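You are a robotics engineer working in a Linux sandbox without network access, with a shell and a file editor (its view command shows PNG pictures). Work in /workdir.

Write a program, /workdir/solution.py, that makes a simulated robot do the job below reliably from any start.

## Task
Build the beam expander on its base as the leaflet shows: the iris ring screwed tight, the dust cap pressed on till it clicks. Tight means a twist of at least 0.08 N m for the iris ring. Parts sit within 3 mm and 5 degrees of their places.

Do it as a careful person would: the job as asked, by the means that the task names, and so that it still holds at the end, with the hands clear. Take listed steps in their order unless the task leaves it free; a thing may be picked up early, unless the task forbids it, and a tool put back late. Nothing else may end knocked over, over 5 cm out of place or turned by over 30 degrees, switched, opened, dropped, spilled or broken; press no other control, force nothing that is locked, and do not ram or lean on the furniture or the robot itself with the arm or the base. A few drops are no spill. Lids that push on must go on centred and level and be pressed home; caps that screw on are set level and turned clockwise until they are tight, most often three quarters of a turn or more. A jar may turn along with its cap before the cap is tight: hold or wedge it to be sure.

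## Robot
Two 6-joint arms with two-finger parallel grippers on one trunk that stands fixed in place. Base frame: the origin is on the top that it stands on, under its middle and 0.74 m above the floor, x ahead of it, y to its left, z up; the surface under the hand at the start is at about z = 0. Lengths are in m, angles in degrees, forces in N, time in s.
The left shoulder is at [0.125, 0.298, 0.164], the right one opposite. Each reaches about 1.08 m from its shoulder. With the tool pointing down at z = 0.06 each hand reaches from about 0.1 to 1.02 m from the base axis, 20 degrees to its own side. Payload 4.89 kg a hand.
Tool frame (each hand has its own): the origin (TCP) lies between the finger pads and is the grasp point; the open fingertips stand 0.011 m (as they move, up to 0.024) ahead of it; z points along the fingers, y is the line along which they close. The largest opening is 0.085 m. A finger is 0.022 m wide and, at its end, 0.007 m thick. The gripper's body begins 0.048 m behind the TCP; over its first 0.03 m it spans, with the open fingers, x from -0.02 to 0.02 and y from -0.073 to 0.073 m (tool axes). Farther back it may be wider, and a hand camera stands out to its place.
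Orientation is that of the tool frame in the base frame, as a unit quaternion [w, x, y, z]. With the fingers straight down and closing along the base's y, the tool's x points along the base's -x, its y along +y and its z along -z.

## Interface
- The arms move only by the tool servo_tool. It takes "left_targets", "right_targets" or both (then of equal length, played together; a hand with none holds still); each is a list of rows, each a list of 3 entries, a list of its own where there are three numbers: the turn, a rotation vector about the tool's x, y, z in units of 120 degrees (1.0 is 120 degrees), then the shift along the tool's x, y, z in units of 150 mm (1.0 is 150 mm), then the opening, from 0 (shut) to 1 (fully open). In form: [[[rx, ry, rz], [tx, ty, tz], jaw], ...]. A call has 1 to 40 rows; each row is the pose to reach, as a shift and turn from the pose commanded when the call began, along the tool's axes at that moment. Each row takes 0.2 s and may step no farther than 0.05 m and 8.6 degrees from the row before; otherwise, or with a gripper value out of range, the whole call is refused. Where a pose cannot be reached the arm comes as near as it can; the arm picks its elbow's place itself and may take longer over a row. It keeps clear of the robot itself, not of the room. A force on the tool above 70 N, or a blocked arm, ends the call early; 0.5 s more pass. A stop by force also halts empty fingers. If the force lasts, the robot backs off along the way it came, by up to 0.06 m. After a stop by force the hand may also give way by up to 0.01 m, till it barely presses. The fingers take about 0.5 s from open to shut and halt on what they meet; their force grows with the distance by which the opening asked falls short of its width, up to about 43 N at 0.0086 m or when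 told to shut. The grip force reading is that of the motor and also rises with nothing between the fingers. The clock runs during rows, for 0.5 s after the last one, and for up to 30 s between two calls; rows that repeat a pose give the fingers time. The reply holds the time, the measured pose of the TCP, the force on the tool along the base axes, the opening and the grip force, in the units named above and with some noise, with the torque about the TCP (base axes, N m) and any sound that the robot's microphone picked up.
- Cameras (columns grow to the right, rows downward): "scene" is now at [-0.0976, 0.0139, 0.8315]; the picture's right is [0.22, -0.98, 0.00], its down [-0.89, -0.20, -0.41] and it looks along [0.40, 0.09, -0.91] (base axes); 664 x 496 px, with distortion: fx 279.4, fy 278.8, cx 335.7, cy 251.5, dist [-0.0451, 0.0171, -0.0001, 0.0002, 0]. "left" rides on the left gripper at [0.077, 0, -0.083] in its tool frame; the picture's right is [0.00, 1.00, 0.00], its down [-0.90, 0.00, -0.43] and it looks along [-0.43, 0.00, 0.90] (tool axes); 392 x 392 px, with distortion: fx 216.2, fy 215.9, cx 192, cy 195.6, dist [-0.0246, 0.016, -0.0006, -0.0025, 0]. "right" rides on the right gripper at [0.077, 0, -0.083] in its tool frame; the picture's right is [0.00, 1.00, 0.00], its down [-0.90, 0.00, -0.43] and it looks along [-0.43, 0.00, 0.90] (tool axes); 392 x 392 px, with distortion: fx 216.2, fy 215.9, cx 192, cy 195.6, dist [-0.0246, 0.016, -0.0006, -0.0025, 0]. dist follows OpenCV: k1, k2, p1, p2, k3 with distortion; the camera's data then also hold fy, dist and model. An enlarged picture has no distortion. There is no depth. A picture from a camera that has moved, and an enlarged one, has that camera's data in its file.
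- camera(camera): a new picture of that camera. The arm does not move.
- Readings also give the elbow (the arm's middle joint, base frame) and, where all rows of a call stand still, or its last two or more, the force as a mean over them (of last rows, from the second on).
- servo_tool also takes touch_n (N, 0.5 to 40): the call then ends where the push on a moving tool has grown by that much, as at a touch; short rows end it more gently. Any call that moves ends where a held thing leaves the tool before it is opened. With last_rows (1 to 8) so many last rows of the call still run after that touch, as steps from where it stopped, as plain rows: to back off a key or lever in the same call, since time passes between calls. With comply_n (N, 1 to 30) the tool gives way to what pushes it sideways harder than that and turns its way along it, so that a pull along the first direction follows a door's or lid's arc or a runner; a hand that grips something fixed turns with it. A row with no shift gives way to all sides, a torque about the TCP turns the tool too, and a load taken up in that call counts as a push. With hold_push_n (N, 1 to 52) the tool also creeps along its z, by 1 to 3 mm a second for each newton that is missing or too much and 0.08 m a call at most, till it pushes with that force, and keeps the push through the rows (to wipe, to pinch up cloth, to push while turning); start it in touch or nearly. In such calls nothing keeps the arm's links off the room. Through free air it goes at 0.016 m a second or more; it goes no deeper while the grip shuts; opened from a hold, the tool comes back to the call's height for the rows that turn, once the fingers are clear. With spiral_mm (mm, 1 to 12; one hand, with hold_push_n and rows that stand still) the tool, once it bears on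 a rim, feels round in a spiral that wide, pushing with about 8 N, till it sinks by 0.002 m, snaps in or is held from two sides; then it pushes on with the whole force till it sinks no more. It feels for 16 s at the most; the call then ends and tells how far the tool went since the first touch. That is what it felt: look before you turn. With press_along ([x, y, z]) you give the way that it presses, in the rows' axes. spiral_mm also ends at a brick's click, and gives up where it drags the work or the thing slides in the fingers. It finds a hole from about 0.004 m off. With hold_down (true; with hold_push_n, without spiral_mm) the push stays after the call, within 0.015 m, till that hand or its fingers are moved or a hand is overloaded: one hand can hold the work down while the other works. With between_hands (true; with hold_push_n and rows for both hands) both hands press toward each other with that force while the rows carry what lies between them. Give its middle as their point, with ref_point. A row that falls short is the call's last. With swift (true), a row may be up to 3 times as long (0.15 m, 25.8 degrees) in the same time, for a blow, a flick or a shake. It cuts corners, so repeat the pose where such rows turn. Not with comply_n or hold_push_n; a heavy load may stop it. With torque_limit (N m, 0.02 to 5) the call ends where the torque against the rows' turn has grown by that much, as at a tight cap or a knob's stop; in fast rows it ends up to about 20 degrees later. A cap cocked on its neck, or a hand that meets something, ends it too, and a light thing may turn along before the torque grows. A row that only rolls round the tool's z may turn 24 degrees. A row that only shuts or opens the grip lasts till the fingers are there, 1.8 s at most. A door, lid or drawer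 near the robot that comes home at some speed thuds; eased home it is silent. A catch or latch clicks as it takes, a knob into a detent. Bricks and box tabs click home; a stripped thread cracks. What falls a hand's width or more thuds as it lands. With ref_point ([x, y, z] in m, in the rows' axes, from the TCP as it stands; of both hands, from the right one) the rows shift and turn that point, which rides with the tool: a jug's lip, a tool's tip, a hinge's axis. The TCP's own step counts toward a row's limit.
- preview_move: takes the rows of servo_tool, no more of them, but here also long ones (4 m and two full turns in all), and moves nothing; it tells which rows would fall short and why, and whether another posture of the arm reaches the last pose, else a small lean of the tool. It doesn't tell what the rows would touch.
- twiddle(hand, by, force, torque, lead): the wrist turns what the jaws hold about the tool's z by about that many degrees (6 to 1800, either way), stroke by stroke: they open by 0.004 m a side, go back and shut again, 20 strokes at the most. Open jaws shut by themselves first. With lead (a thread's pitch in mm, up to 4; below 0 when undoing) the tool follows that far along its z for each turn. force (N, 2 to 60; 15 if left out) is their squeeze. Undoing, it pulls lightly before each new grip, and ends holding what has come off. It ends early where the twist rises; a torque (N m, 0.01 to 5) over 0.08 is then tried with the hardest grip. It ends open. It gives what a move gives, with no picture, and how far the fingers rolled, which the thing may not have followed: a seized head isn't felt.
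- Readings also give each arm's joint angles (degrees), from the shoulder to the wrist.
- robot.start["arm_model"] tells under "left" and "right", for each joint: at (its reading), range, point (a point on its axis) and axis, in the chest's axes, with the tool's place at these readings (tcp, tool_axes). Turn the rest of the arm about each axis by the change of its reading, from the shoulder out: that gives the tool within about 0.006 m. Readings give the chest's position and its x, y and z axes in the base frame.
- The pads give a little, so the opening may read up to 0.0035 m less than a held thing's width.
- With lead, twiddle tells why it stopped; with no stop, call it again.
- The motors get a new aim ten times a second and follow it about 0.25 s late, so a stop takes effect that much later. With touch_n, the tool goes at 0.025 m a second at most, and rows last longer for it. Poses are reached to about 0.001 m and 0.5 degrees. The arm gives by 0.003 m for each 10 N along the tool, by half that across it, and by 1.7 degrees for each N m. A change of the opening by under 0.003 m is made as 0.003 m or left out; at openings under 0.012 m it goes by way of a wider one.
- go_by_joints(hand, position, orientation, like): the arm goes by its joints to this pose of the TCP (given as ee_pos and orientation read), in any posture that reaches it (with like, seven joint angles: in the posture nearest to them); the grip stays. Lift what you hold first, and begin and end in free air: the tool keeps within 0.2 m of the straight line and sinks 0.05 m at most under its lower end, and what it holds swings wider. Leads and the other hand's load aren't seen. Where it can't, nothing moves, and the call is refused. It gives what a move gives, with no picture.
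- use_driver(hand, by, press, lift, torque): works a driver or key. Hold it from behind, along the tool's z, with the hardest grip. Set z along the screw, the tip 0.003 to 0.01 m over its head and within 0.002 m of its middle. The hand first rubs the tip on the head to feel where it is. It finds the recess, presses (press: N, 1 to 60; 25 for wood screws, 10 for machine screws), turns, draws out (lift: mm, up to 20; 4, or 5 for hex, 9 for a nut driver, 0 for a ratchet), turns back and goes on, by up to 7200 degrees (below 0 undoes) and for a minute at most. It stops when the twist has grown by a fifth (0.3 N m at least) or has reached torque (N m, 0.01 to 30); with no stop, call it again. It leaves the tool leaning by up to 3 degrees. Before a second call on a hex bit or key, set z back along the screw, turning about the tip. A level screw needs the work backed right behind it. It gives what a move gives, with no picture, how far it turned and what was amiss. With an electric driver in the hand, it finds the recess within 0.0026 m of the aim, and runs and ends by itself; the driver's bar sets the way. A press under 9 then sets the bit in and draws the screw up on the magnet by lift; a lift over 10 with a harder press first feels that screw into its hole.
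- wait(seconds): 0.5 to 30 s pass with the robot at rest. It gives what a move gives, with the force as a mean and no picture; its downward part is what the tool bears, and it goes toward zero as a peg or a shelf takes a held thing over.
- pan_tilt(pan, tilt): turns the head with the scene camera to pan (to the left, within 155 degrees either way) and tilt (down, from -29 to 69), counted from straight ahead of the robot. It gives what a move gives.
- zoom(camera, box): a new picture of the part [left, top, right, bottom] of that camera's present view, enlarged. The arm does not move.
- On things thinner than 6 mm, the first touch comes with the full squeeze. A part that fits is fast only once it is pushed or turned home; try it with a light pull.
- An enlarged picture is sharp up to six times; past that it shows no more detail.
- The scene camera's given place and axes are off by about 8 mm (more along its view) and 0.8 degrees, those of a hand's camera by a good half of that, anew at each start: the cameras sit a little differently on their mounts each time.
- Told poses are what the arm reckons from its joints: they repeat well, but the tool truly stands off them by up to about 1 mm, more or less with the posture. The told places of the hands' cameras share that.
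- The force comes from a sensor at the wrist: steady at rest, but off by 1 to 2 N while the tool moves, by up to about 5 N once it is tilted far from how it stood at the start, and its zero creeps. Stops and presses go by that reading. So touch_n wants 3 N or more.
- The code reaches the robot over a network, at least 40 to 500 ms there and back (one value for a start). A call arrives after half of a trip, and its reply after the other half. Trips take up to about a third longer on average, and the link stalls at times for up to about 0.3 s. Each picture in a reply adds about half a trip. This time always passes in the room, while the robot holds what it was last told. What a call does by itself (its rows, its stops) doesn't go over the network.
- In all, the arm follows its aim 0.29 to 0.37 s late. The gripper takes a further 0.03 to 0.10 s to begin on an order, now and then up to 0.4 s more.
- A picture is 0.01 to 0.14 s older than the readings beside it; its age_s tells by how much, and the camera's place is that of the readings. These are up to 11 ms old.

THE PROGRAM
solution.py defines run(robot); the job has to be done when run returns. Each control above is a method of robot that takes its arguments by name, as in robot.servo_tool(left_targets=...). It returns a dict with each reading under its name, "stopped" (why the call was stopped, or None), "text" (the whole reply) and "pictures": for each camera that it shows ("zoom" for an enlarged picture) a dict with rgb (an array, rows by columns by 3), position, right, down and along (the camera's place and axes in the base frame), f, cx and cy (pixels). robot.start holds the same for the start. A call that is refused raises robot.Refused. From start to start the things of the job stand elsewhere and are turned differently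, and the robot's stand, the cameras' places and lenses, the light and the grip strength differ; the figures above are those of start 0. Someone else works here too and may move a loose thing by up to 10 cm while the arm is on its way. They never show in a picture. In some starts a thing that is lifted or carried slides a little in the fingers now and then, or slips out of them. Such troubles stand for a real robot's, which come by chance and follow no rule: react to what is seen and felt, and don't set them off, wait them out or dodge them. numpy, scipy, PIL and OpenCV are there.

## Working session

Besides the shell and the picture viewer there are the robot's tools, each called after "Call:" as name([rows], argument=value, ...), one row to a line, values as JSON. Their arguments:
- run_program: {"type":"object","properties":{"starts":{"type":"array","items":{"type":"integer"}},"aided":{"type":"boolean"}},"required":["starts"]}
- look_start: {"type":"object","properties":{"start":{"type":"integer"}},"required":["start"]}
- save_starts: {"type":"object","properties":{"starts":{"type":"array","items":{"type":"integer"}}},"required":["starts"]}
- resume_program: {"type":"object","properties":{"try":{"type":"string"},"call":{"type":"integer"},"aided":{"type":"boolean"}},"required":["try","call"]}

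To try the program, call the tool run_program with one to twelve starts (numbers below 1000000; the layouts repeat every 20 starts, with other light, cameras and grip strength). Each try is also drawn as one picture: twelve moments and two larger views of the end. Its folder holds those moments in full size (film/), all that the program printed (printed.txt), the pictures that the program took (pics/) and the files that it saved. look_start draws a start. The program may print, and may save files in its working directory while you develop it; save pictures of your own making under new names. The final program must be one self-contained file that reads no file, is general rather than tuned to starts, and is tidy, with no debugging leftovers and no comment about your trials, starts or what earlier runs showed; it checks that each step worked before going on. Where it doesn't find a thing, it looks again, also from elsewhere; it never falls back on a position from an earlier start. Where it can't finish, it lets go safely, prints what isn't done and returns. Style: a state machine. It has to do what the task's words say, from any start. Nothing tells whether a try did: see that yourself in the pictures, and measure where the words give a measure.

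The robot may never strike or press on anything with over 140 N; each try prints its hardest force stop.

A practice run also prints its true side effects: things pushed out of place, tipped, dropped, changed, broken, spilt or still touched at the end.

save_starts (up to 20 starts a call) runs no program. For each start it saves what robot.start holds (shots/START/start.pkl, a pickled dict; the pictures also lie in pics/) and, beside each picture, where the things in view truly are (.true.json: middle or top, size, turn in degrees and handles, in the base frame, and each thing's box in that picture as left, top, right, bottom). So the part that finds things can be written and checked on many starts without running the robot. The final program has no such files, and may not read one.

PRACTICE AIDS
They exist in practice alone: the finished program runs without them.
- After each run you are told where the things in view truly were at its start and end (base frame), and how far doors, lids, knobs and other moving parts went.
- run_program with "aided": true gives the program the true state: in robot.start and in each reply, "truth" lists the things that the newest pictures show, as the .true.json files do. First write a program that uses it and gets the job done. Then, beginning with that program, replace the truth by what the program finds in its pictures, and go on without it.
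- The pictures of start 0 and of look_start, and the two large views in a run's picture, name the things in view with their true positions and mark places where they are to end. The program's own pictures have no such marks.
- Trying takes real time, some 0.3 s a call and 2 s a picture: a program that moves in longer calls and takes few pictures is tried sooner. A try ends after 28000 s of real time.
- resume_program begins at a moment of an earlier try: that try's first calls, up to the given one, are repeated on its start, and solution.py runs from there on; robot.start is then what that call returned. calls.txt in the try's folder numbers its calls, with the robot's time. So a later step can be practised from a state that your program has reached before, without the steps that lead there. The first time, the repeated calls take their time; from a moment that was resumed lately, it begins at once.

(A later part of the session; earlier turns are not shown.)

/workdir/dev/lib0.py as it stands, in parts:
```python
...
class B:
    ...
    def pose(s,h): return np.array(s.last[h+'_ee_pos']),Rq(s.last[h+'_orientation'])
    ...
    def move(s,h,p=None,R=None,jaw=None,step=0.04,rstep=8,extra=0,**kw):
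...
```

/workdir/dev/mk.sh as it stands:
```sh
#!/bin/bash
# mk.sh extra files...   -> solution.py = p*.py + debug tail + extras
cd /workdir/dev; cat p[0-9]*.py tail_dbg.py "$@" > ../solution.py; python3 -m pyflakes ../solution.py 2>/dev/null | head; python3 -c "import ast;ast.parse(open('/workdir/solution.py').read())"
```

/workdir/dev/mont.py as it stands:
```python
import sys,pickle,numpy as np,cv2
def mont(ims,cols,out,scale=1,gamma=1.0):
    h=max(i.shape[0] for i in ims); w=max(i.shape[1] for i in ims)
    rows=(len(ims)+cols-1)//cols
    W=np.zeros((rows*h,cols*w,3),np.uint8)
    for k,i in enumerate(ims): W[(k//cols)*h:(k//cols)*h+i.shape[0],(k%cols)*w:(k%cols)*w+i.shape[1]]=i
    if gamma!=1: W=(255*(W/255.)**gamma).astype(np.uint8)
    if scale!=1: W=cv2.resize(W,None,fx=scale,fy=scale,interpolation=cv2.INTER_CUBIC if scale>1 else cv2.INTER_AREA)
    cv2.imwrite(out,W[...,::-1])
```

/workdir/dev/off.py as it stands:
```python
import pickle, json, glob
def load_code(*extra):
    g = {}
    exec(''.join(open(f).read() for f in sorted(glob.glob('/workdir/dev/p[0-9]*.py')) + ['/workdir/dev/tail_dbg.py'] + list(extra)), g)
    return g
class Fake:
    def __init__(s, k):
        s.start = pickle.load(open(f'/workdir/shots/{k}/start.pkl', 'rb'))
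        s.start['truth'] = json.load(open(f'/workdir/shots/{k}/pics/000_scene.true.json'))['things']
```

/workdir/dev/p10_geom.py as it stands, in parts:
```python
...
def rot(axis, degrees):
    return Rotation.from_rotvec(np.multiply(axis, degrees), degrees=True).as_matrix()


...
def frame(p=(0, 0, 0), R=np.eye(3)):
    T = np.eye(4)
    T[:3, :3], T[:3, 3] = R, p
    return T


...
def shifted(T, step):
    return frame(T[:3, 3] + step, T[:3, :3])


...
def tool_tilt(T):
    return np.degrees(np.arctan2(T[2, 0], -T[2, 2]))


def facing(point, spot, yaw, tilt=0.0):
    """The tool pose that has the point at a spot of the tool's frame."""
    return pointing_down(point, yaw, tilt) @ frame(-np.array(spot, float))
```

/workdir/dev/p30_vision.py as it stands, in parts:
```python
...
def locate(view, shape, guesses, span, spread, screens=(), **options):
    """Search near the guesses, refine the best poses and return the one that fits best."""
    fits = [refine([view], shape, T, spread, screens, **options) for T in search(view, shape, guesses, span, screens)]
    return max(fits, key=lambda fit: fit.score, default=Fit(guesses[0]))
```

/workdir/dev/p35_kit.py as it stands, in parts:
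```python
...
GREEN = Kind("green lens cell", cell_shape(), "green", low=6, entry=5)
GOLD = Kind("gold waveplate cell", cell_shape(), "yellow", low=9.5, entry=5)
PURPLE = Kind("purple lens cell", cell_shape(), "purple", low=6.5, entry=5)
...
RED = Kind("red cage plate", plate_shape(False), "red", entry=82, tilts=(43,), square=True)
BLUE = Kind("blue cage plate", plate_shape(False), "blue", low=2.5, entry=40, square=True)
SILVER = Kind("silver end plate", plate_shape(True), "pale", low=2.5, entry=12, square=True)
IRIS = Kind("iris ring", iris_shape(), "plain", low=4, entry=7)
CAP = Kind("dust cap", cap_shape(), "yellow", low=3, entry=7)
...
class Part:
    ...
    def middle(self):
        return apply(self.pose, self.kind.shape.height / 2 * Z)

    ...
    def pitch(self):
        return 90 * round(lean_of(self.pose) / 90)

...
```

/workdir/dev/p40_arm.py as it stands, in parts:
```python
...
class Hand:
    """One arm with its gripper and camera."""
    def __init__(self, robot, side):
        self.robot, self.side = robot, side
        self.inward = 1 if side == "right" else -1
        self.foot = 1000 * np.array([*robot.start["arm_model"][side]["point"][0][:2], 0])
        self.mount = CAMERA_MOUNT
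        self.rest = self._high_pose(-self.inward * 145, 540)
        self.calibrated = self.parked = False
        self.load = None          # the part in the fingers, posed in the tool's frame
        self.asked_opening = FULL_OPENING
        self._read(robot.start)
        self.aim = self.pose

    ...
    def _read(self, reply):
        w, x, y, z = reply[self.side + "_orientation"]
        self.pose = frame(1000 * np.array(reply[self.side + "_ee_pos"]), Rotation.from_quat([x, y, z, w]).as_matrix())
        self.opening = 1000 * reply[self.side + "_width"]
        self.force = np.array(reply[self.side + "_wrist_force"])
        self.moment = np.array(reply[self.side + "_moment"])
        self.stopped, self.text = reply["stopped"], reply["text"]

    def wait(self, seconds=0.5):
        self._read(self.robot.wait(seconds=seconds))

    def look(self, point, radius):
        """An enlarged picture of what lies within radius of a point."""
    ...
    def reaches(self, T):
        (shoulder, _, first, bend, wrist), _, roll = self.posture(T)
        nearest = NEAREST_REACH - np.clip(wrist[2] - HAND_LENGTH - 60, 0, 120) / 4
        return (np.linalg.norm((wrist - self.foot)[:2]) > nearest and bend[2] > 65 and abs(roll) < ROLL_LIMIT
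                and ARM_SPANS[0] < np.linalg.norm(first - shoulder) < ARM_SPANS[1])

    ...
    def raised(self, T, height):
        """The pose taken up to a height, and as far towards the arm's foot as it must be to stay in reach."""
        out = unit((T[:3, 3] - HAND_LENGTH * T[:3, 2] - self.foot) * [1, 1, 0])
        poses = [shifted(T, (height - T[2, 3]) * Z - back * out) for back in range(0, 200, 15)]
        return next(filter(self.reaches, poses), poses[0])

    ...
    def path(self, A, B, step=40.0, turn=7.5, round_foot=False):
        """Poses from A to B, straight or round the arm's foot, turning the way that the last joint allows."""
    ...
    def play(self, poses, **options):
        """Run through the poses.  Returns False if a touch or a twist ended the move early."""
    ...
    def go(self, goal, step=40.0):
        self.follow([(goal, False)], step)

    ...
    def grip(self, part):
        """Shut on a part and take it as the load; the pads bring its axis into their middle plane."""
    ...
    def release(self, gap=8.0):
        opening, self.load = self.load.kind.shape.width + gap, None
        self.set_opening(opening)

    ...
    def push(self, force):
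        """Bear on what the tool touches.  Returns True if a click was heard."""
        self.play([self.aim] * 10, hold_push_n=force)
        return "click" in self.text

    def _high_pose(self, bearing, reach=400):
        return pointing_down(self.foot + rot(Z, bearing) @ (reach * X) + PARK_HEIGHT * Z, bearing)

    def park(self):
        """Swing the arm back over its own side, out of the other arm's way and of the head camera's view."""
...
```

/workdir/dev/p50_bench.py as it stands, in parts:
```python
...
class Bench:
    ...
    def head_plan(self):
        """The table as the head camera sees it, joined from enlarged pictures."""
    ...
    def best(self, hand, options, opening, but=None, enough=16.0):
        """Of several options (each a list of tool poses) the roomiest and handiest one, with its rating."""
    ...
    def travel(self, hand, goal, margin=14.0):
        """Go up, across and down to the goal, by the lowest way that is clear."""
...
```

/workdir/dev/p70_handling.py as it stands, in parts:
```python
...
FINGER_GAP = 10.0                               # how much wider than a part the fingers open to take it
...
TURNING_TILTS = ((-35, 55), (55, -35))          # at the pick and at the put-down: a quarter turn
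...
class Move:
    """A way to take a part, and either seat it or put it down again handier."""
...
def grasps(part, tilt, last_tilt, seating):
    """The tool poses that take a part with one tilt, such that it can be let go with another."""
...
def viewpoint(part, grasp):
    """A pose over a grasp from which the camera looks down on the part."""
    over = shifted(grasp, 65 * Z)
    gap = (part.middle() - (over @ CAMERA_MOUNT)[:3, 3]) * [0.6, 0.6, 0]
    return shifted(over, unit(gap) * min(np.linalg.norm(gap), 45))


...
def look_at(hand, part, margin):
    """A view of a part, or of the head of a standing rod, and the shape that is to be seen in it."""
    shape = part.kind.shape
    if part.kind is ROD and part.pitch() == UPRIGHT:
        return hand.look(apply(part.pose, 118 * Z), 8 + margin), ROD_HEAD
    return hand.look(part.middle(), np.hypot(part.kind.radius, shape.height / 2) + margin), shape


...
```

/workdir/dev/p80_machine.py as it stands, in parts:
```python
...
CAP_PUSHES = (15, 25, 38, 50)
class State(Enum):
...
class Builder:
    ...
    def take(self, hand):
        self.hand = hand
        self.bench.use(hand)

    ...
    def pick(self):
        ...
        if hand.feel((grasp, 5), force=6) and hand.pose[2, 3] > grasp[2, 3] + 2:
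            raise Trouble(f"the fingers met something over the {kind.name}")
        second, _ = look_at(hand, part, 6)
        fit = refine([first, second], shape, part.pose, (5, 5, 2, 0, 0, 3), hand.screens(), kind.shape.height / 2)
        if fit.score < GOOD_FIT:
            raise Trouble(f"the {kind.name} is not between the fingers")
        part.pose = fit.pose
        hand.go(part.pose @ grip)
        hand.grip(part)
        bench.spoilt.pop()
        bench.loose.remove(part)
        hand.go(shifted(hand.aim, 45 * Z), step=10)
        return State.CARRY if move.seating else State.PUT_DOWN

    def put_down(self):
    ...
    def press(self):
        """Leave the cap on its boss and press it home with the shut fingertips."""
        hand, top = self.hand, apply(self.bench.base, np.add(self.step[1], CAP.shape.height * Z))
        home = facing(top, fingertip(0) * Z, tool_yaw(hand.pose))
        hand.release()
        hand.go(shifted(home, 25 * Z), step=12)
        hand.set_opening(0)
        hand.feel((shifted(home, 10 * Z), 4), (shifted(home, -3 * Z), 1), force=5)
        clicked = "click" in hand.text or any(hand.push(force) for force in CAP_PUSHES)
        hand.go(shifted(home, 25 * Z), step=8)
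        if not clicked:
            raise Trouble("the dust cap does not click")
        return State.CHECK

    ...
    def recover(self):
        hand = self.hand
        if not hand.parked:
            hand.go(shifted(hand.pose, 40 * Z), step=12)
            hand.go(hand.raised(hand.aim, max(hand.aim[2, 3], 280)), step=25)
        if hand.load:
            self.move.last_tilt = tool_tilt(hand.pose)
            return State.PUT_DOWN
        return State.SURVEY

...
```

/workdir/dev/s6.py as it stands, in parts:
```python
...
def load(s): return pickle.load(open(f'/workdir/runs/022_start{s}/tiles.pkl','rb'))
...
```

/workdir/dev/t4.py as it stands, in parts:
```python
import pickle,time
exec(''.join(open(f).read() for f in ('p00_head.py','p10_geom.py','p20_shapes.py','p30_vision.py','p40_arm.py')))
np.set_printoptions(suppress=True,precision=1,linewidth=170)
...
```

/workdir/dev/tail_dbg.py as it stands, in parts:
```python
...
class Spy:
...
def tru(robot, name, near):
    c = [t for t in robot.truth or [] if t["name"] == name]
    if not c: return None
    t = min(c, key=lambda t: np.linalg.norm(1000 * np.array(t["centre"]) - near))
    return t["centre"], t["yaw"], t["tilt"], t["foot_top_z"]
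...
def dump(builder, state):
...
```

Call:
resume_program(try="runs/026_start18", call=391, aided=true)

```text
start 18: the program ran to its end; ended at 1140 s after 190 calls; force stops 0; side effects: none; picture: runs/029_start18/film.png
truly, at the start (base frame, m): fibre port base middle [0.28, 0.045, 0.027], turned -20.0 degrees; cage rod middle [0.371, 0.257, 0.067], turned -86.0 degrees; cage rod middle [0.373, 0.223, 0.067], turned -86.0 degrees; cage rod middle [0.376, 0.189, 0.067], turned -86.0 degrees; cage rod middle [0.378, 0.156, 0.067], turned -86.0 degrees; green lens cell middle [0.298, -0.24, 0.007], turned -107.0 degrees; red cage plate middle [0.399, -0.074, 0.006], turned 105.0 degrees; gold waveplate cell middle [0.226, -0.156, 0.007], turned -147.0 degrees; long lens tube middle [0.532, -0.21, 0.015], turned 79.0 degrees; blue cage plate middle [0.214, -0.268, 0.006], turned 14.0 degrees; purple lens cell middle [0.326, -0.16, 0.007], turned 30.0 degrees; short lens tube middle [0.301, 0.174, 0.008], turned -66.0 degrees; silver end plate middle [0.174, 0.205, 0.01], turned -124.0 degrees; iris ring middle [0.385, -0.268, 0.011], turned -80.0 degrees; dust cap middle [0.112, 0.009, 0.007], turned 3.0 degrees; expander leaflet middle [0.578, 0.089, 0.133], turned -91.0 degrees
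truly, at the end (base frame, m): fibre port base middle [0.28, 0.045, 0.027], turned -20.0 degrees; cage rod middle [0.261, 0.036, 0.089], turned -124.0 degrees; cage rod middle [0.271, 0.064, 0.089], turned -154.0 degrees; red cage plate middle [0.28, 0.045, 0.075], turned 70.0 degrees; blue cage plate middle [0.281, 0.045, 0.118], turned 70.0 degrees; silver end plate middle [0.281, 0.046, 0.149], turned -109.0 degrees; iris ring middle [0.281, 0.046, 0.163], turned -24.0 degrees; dust cap middle [0.281, 0.046, 0.173], turned 44.0 degrees
[432 t1017] before push 15: p [280.3  44.8 204.6] F [ 0.3 -0.3  1.9] M [0.04 0.01 0.  ] w 0.0 stopped in row 17 (right hand): the force on the tool changed by as mu
[433 t1020] push 15 False: p [280.7  45.  204.2] F [-0.4 -1.9 14.7] M [-0.01  0.07  0.01] w 0.0 
['t: 1020.3', "right joints allow a turn about the tool's z of: [180.0, -170.0]"]
[433 t1020] before push 25: p [280.7  45.  204.2] F [-0.4 -1.9 14.7] M [-0.01  0.07  0.01] w 0.0 
[434 t1023] push 25 False: p [281.   45.6 203.1] F [-1.6 -3.4 24.7] M [-0.14  0.12  0.01] w 0.0 
['t: 1023.2', "right joints allow a turn about the tool's z of: [180.0, -170.0]", 'heard: snap']
[434 t1023] before push 38: p [281.   45.6 203.1] F [-1.6 -3.4 24.7] M [-0.14  0.12  0.01] w 0.0 
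[435 t1026] push 38 False: p [280.8  45.4 202.8] F [-2.  -4.  38.9] M [-0.18  0.15 -0.01] w 0.0 
['t: 1026.0', "right joints allow a turn about the tool's z of: [180.0, -170.0]"]
[435 t1026] before push 50: p [280.8  45.4 202.8] F [-2.  -4.  38.9] M [-0.18  0.15 -0.01] w 0.0 
[436 t1029] push 50 False: p [281.2  45.8 202.6] F [-3.7 -5.4 50.6] M [-0.3   0.19 -0.02] w 0.0 
['t: 1028.9', "right joints allow a turn about the tool's z of: [180.0, -170.0]"]
PRESS: the right arm fell short of its goal
SEARCH: the dust cap is nowhere to be seen
SEARCH: the dust cap is nowhere to be seen
SEARCH: the dust cap is nowhere to be seen
SEARCH: the dust cap is nowhere to be seen
SEARCH: the dust cap is nowhere to be seen
SEARCH: the dust cap is nowhere to be seen
SEARCH: the dust cap is nowhere to be seen
SEARCH: the dust cap is nowhere to be seen
SEARCH: the dust cap is nowhere to be seen
SEARCH: the dust cap is nowhere to be seen
not done: dust cap
calls 581 looks 8
```

```bash
cd /workdir/dev && python3 - <<'E'
s=open('p40_arm.py').read()
s=s.replace('''        self.stopped, self.text = reply["stopped"], reply["text"]
''','''        self.stopped, self.text = reply["stopped"], reply["text"]
        self.clicked |= any(line.startswith("heard") and ("snap" in line or "click" in line)
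                            for line in self.text.splitlines())
''')
s=s.replace("        self.calibrated = self.parked = False\n","        self.calibrated = self.parked = self.clicked = False\n")
s=s.replace('''        """Bear on what the tool touches.  Returns True if a click was heard."""
        self.play([self.aim] * 10, hold_push_n=force)
        return "click" in self.text
''','''        self.play([self.aim] * 10, hold_push_n=force)

    def back_off(self, height):
        """Go straight up from a contact, in which the arm has given way by an unknown amount."""
        self.play(self.path(self.aim, shifted(self.aim, height * Z), 8) + [shifted(self.aim, height * Z)])
        self.aim = self.pose
''')
open('p40_arm.py','w').write(s)
s=open('p80_machine.py').read()
s=s.replace('''        clicked = "click" in hand.text or any(hand.push(force) for force in CAP_PUSHES)
        hand.go(shifted(home, 25 * Z), step=8)
        if not clicked:
''','''        for force in CAP_PUSHES:
            hand.push(force)
            if hand.clicked:
                break
        hand.back_off(40)
        if not hand.clicked:
''')
s=s.replace("hand.go(shifted(hand.pose, 40 * Z), step=12)\n","hand.back_off(40)\n")
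s=s.replace("        hand.grip(part)\n","        hand.grip(part)\n        hand.clicked = False\n")
open('p80_machine.py','w').write(s)
E
cat > y5.py <<'E'
RESUME="/workdir/runs/025_start18/state63.pkl"
Hand.clicked=False
def prepare(b,state):
    bench=b.bench
    for kind in (GREEN,RED,SILVER,IRIS,CAP):
      try:
        part=next(p for p in bench.loose if p.kind is kind)
        for n in range(2):
            rated=[]
            for tilt,last in TURNING_TILTS[:1] if kind is not CAP else TURNING_TILTS:
                for hand in bench.hands:
                    gs=grasps(part,tilt,last,False) if n==0 else grasps(Part(kind,part.pose@frame(kind.shape.height*Z,rot(Y,180))),tilt,last,False)
                    r,poses=bench.best(hand,[[G,viewpoint(part,G),hand.raised(G,220)] for G in gs if hand.reaches(G)],kind.shape.width+FINGER_GAP,part)
                    if poses: rated.append((r-3*hand.parked,Move(hand,part,*poses[:2],last,False)))
            b.move=max(rated,key=lambda e:e[0])[1]
            b.pick(); b.put_down(); part=bench.loose[-1]; h=b.hand
            h.look(part.middle(),40)
            print(kind.name,n,part.middle(),part.pitch(),tru(b.robot,kind.name,part.middle()))
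        h.asked_opening=85
        for tilt,d in ((25,90),(0,60)):
            poses=bench.best(h,[[facing(part.middle(),(35,0,d-40),yaw,tilt)] for yaw in range(0,360,30)],85)[1]
            bench.travel(h,poses[0]); h.look(part.middle(),kind.radius+4)
      except Trouble as e:
        print(kind.name,e); b.hand.load and b.hand.release(); b.hand.back_off(60)
    for h in bench.hands: h.park()
    plan=bench.head_plan(); cv2.imwrite("plan.png",plan.rgb[...,::-1]); _pk.dump((plan.rgb,plan.f,plan.centre,plan.camera,b.robot.truth),open("plan.pkl","wb"))
    return State.DONE
E
./mk.sh y5.py
```

```text
(no output)
```

Call:
resume_program(try="runs/025_start18", call=63, aided=true)

```text
start 18: the program ran to its end; ended at 339 s after 82 calls; force stops 0; side effects: none; picture: runs/030_start18/film.png
truly, at the start (base frame, m): fibre port base middle [0.28, 0.045, 0.027], turned -20.0 degrees; cage rod middle [0.371, 0.257, 0.067], turned -86.0 degrees; cage rod middle [0.373, 0.223, 0.067], turned -86.0 degrees; cage rod middle [0.376, 0.189, 0.067], turned -86.0 degrees; cage rod middle [0.378, 0.156, 0.067], turned -86.0 degrees; green lens cell middle [0.298, -0.24, 0.007], turned -107.0 degrees; red cage plate middle [0.399, -0.074, 0.006], turned 105.0 degrees; gold waveplate cell middle [0.226, -0.156, 0.007], turned -147.0 degrees; long lens tube middle [0.532, -0.21, 0.015], turned 79.0 degrees; blue cage plate middle [0.214, -0.268, 0.006], turned 14.0 degrees; purple lens cell middle [0.326, -0.16, 0.007], turned 30.0 degrees; short lens tube middle [0.301, 0.174, 0.008], turned -66.0 degrees; silver end plate middle [0.174, 0.205, 0.01], turned -124.0 degrees; iris ring middle [0.385, -0.268, 0.011], turned -80.0 degrees; dust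 cap middle [0.112, 0.009, 0.007], turned 3.0 degrees; expander leaflet middle [0.578, 0.089, 0.133], turned -91.0 degrees
truly, at the end (base frame, m): 
green lens cell 0 [239.99 -74.78  12.7 ] 90 ([0.24, -0.076, 0.013], -110.0, 90, [-0.005, 0.03])
green lens cell 1 [209.65 -75.24   7.  ] 180 ([0.21, -0.075, 0.007], 75.0, 180, [0.0, 0.014])
red cage plate 0 [404.61 -74.9   20.33] 90 None
red cage plate 1 [374.14 -73.93   6.35] 180 None
silver end plate 0 [179.16 -14.63  20.22] 90 None
Traceback (most recent call last):
  File "solution.py", line 1774, in run
    b, state = restore(robot, RESUME); b.run(prepare(b, state))
                                             ~~~~~~~^^^^^^^^^^
  File "solution.py", line 1796, in prepare
    b.move=max(rated,key=lambda e:e[0])[1]
           ~~~^^^^^^^^^^^^^^^^^^^^^^^^^
ValueError: max() iterable argument is empty
Traceback (most recent call last):
  File "solution.py", line 1774, in run
    b, state = restore(robot, RESUME); b.run(prepare(b, state))
                                             ~~~~~~~^^^^^^^^^^
  File "solution.py", line 1796, in prepare
    b.move=max(rated,key=lambda e:e[0])[1]
           ~~~^^^^^^^^^^^^^^^^^^^^^^^^^
ValueError: max() iterable argument is empty

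calls 145 looks 24
```

View /workdir/runs/030_start18/over0.jpg

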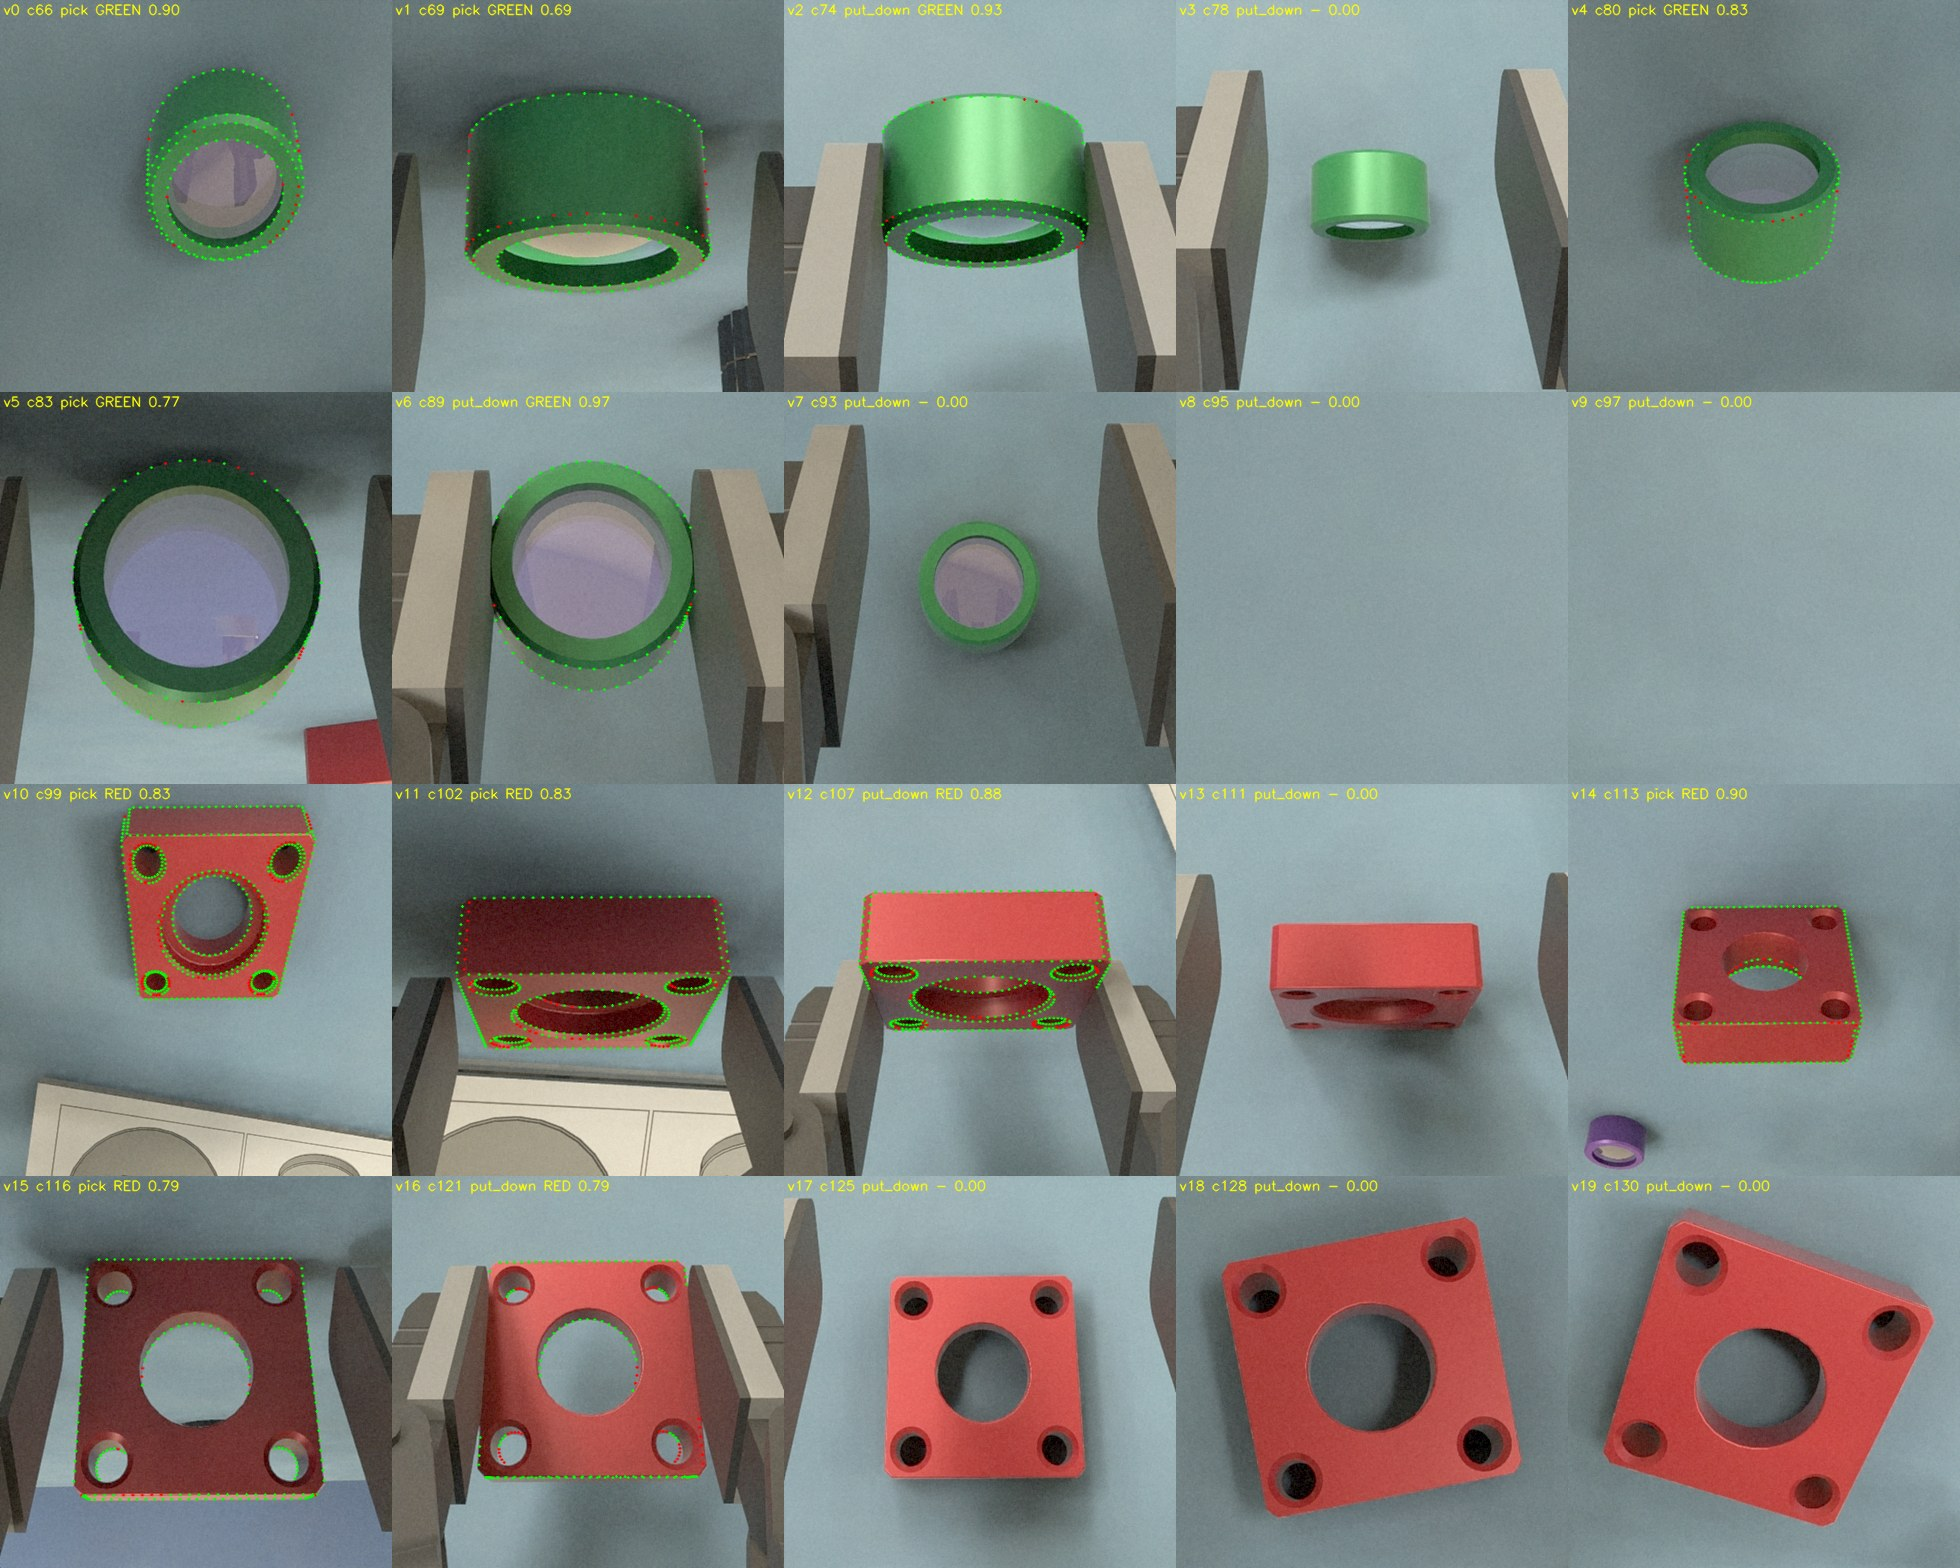

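```bash
cd /workdir/dev && cat > y5.py <<'E'
RESUME="/workdir/runs/025_start18/state63.pkl"
Hand.clicked=False
def shots(b,part,h):
    bench=b.bench; h.asked_opening=85
    for tilt,spot in ((25,(45,0,10)),(0,(10,0,10))):
        poses=bench.best(h,[[facing(part.middle(),np.add(spot,(0,0,40)),yaw,tilt)] for yaw in range(0,360,30)],85)[1]
        bench.travel(h,poses[0]); Spy.state="shot "+part.kind.name+str(part.pitch()); h.look(part.middle(),part.kind.radius+3)
def prepare(b,state):
    bench=b.bench
    b.pick if 0 else None
    for kind in KINDS:
      try:
        part=next(p for p in bench.loose if p.kind is kind)
        for n in range(2):
            rated=[]
            for tilt,last in TURNING_TILTS:
                for hand in bench.hands:
                    gs=grasps(part,tilt,last,False) if n==0 else grasps(Part(kind,part.pose@frame(kind.shape.height*Z,rot(Y,180))),tilt,last,False)
                    r,poses=bench.best(hand,[[G,viewpoint(part,G),hand.raised(G,220)] for G in gs if hand.reaches(G)],kind.shape.width+FINGER_GAP,part)
                    if poses: rated.append((r-3*hand.parked,Move(hand,part,*poses[:2],last,False)))
            b.move=max(rated,key=lambda e:e[0])[1]
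            if n==0 and kind in (GREEN,GOLD,PURPLE):
                b.take(b.move.hand); h=b.hand; h.asked_opening=50; bench.travel(h,b.move.viewpoint)
                v,shape=look_at(h,part,16); part.pose=locate(v,shape,[part.pose],14,(5,5,.5,0,0,3)).pose; shots(b,part,h)
            b.pick(); b.put_down(); part=bench.loose[-1]; h=b.hand
            h.look(part.middle(),40)
            print(kind.name,n,part.middle(),part.pitch(),round(tool_tilt(b.move.grasp)),tru(b.robot,kind.name,part.middle()))
        shots(b,part,h)
      except Exception as e:
        print(kind.name,repr(e)); b.hand.load and b.hand.release(); b.hand.back_off(60)
    for h in bench.hands: h.park()
    plan=bench.head_plan(); cv2.imwrite("plan.png",plan.rgb[...,::-1]); _pk.dump((plan.rgb,plan.f,plan.centre,plan.camera,b.robot.truth),open("plan.pkl","wb"))
    return State.DONE
KINDS=(GOLD,GREEN,PURPLE,IRIS,SILVER,CAP,BLUE)
E
./mk.sh y5.py
```

```text
(no output)
```

Call:
resume_program(try="runs/025_start18", call=63, aided=true)

```text
start 18: the program ran to its end; ended at 589 s after 185 calls; force stops 0; side effects: none; picture: runs/031_start18/film.png
truly, at the start (base frame, m): fibre port base middle [0.28, 0.045, 0.027], turned -20.0 degrees; cage rod middle [0.371, 0.257, 0.067], turned -86.0 degrees; cage rod middle [0.373, 0.223, 0.067], turned -86.0 degrees; cage rod middle [0.376, 0.189, 0.067], turned -86.0 degrees; cage rod middle [0.378, 0.156, 0.067], turned -86.0 degrees; green lens cell middle [0.298, -0.24, 0.007], turned -107.0 degrees; red cage plate middle [0.399, -0.074, 0.006], turned 105.0 degrees; gold waveplate cell middle [0.226, -0.156, 0.007], turned -147.0 degrees; long lens tube middle [0.532, -0.21, 0.015], turned 79.0 degrees; blue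 cage plate middle [0.214, -0.268, 0.006], turned 14.0 degrees; purple lens cell middle [0.326, -0.16, 0.007], turned 30.0 degrees; short lens tube middle [0.301, 0.174, 0.008], turned -66.0 degrees; silver end plate middle [0.174, 0.205, 0.01], turned -124.0 degrees; iris ring middle [0.385, -0.268, 0.011], turned -80.0 degrees; dust cap middle [0.112, 0.009, 0.007], turned 3.0 degrees; expander leaflet middle [0.578, 0.089, 0.133], turned -91.0 degrees
truly, at the end (base frame, m): 
gold waveplate cell 0 [299.59 -89.75  12.7 ] 90 55 ([0.3, -0.089, 0.013], -90.0, 90, [-0.002, 0.028])
gold waveplate cell 1 [179.89 -44.67   7.  ] 180 -35 None
green lens cell 0 [315.04 -75.72  12.7 ] 90 55 ([0.315, -0.075, 0.013], -70.0, 90, [-0.005, 0.03])
green lens cell 1 [270.29 -90.33   7.  ] 180 -35 None
purple lens cell 0 [ 375.09 -195.26   12.7 ] 90 -35 None
purple lens cell 1 [ 389.5  -180.72    7.  ] 180 55 None
iris ring 0 [ 449.78 -239.68   16.6 ] 90 55 None
iris ring Trouble('the iris ring is not between the fingers')
silver end plate 0 [420.32  15.64  20.32] 90 55 None
silver end plate ValueError('max() iterable argument is empty')
dust cap ValueError('max() iterable argument is empty')
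blue cage plate Trouble('the blue cage plate is not between the fingers')
[ WARN:0@296.261] global loadsave.cpp:1063 imwrite_ Unsupported depth image for selected encoder is fallbacked to CV_8U.
calls 248 looks 51
```

```bash
cd /workdir/runs/031_start18 && python3 - <<'E'
import pickle,numpy as np,cv2
L=pickle.load(open('log.pkl','rb'))
ims=[]
for i,l in enumerate(L):
    if l['state'].startswith('shot') and not l['fits'] and l['f']>700:
        im=(255*(l['rgb']/255.)**.7).astype(np.uint8).copy(); cv2.putText(im,f"{i} {l['state'][5:]}",(3,14),0,.45,(255,255,0)); ims.append(im)
ims+=[0*ims[0]]*(-len(ims)%4)
cv2.imwrite('/workdir/pics/faces.jpg',np.vstack([np.hstack(ims[k:k+4]) for k in range(0,len(ims),4)])[...,::-1])
E
ls
```

```text
calls.txt
film
film.png
log.pkl
over0.jpg
over1.jpg
over2.jpg
pics
plan.pkl
plan.png
printed.txt
solution.py
state109.pkl
state117.pkl
state123.pkl
state135.pkl
state151.pkl
state159.pkl
state165.pkl
state178.pkl
state188.pkl
state196.pkl
state202.pkl
state209.pkl
state218.pkl
state226.pkl
state69.pkl
state77.pkl
state83.pkl
state92.pkl
trace.txt
```

View /workdir/pics/faces.jpg

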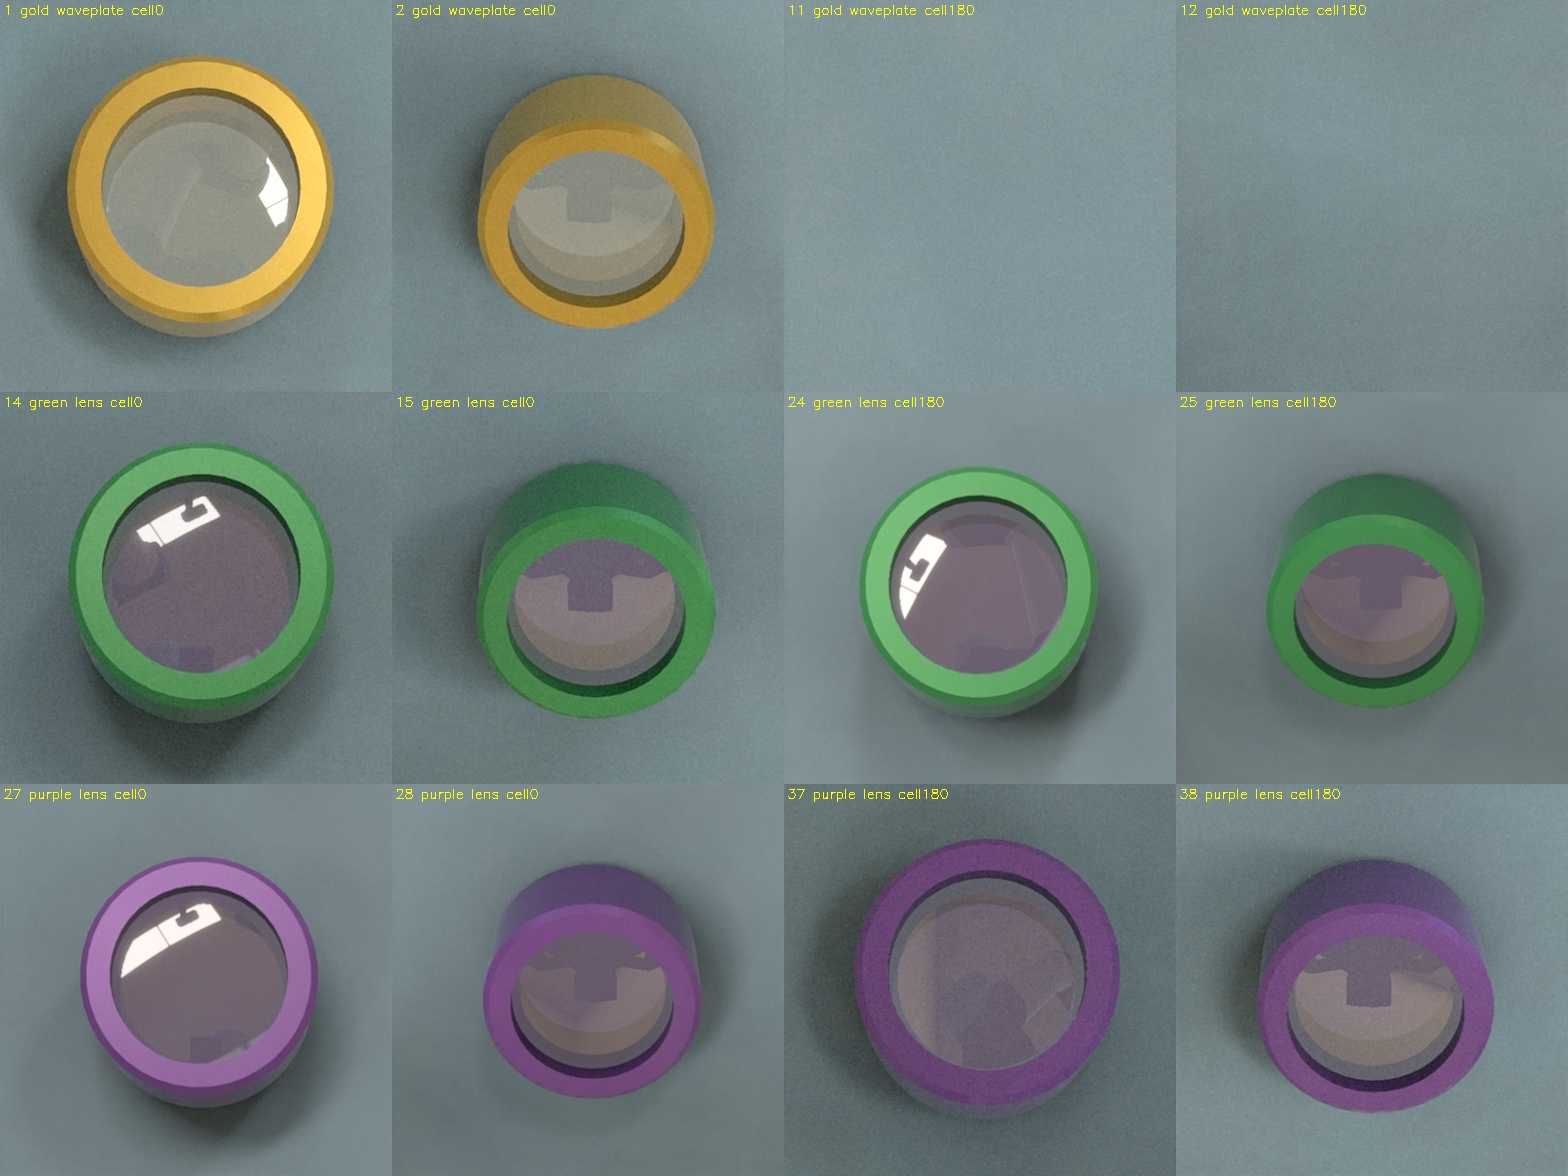

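View /workdir/runs/031_start18/over2.jpg

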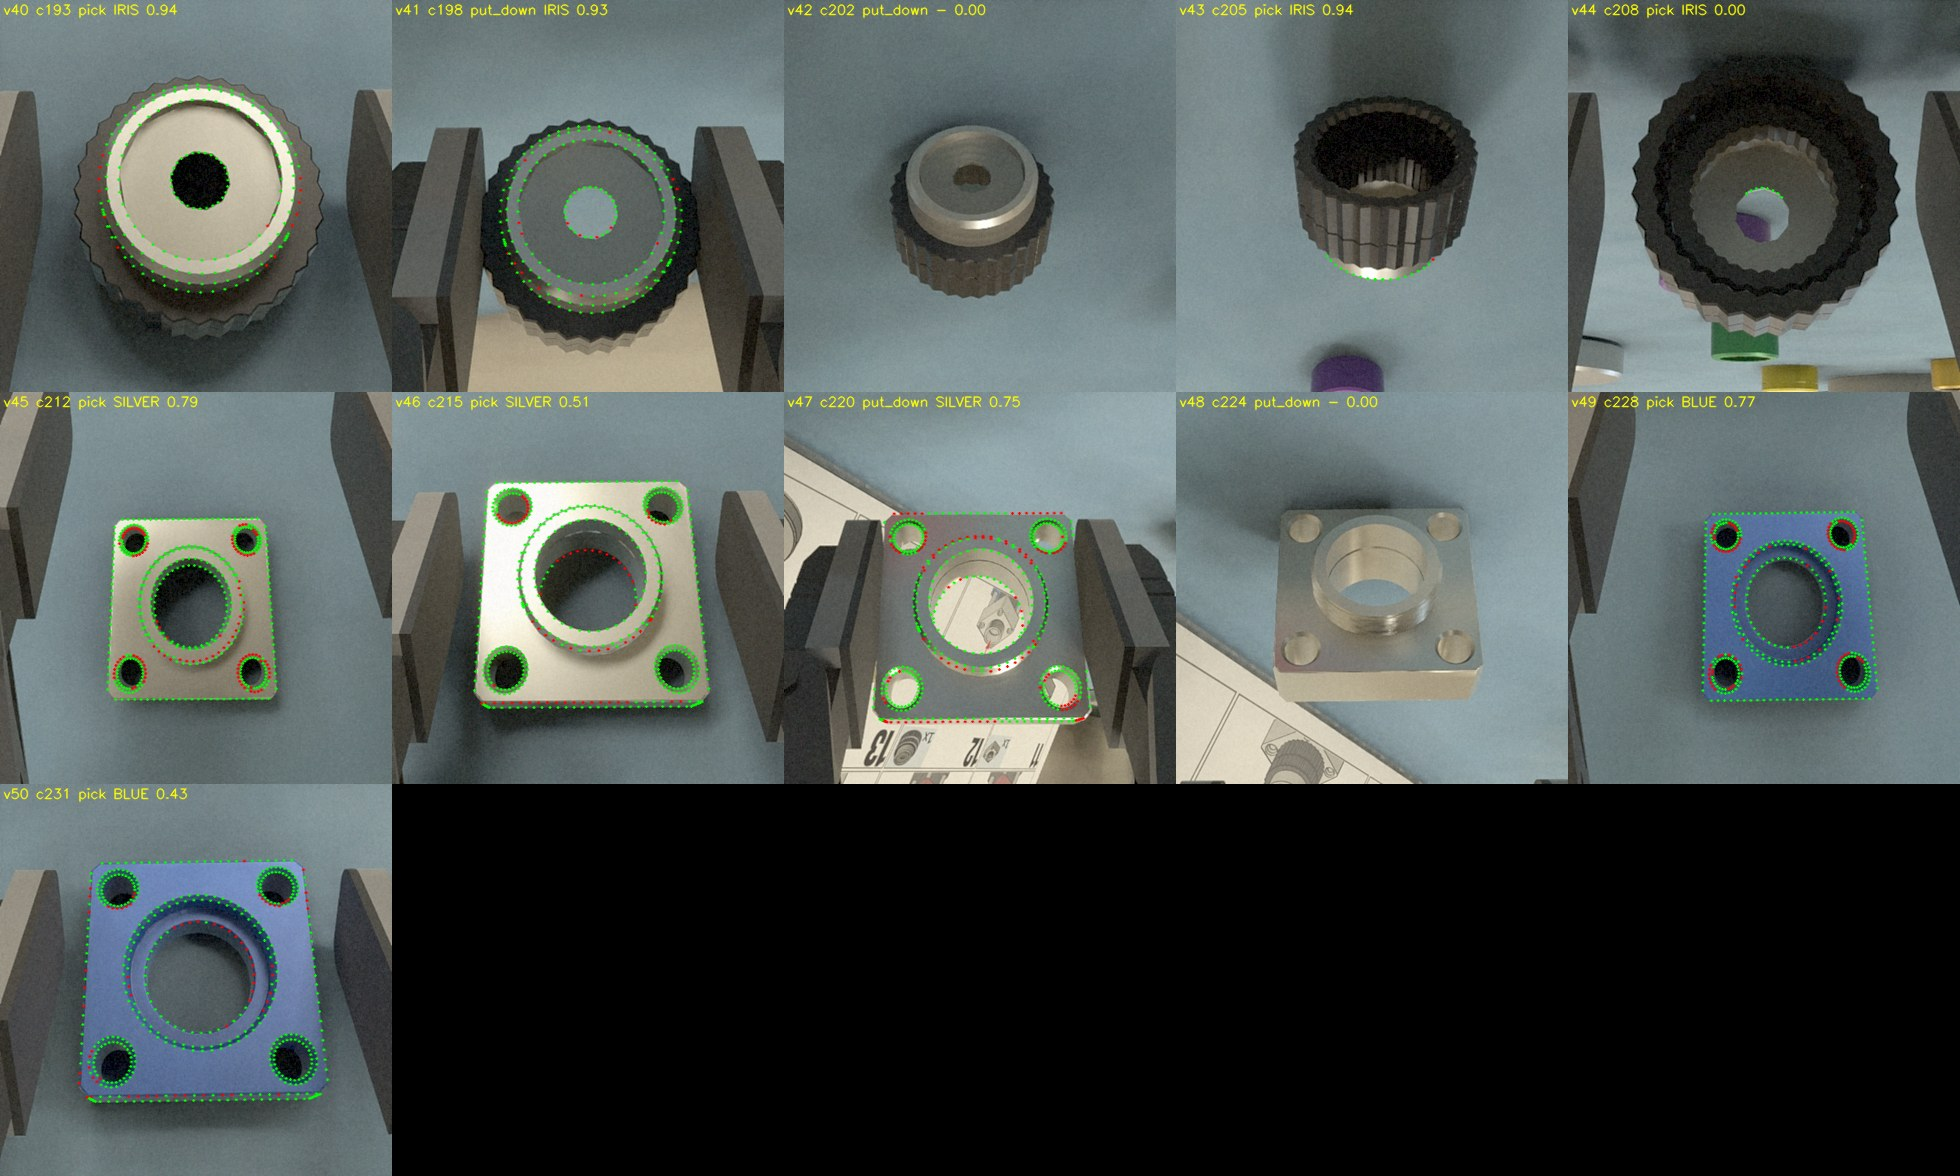

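```bash
cd /workdir/dev && cat s5.py; ls ../runs/024_start18/pics | tail -32 | head -12; cat ../runs/024_start18/pics/$(ls ../runs/024_start18/pics | grep zoom.json | tail -1)
```

```text
from off import *
import time,sys
from mont import mont
globals().update(load_code())
def load(s): return pickle.load(open(f'/workdir/runs/022_start{s}/tiles.pkl','rb'))
for s in map(int,sys.argv[1:]):
    d=load(s); t0=time.time()
    plan=Plan([View(t,camera_pose(t)) for t in d['tiles']],np.array([-40,-640]),np.array([720,640]))
    posts=plan.backdrop(); plan.exclude(posts); print(s,len(posts),'foot',np.min(posts,0),np.max(posts,0),time.time()-t0)
    truth=[(t['name'],1000*np.array(t['centre'])) for t in d['truth']]
    def who(p):
        n,c=min(truth,key=lambda t:np.linalg.norm(t[1][:2]-p[:2]-off)); e=np.linalg.norm(c[:2]-p[:2]-off)
        return f"{n.split()[0]}{e:.0f}" if e<25 else f"?{p[0]:.0f},{p[1]:.0f}"
    off=0
    f=plan.recognise(BASE,[UPRIGHT]); off=truth[0][1][:2]-f[0][1].pose[:2,3]; print(' base',[round(float(w),2) for w,p in f],off,wrap(yaw_of(f[0][1].pose)-d['truth'][0]['yaw'],90))
    plan.exclude([(*f[0][1].pose[:2,3],29,54)])
    f=plan.recognise(STAND,[UPRIGHT]); st=f[0][1]; rods=np.array([c for n,c in truth if n=='cage rod']); print(' stand',[round(float(w),2) for w,p in f],rods.mean(0)[:2]-off-st.pose[:2,3])
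    R=[refine([plan],ROD.shape,st.pose@upright((*at,4)),(1,1,0,2,2,0),[(STAND.shape,st.pose)],pivot=10) for at in STAND_HOLES]; print(' rods',[round(float(r.score),2) for r in R])
    plan.exclude(st.posts()+[(*r.pose[:2,3],5,130) for r in R])
    for kind in dict.fromkeys(k for k,_ in STEPS):
        f=plan.recognise(kind,[LYING] if kind is ROD else [UPRIGHT,LYING])
        print('  ',kind.name,[f"{who(p.middle())}/{p.pitch()}:{w:.2f}" for w,p in f if w>.25])
    print(time.time()-t0)
377_zoom.json
377_zoom.png
378_zoom.json
378_zoom.png
379_zoom.json
379_zoom.png
381_scene.json
381_scene.png
382_zoom.json
382_zoom.png
383_zoom.json
383_zoom.png
{"position": [-0.0909, 0.0002, 0.836], "right": [0.002, -1.0, 0.0], "down": [-0.8834, -0.0018, -0.4686], "along": [0.4686, 0.0009, -0.8834], "f": 1424.0, "cx": -563.7, "cy": -172.2, "age_s": 0.028}
```

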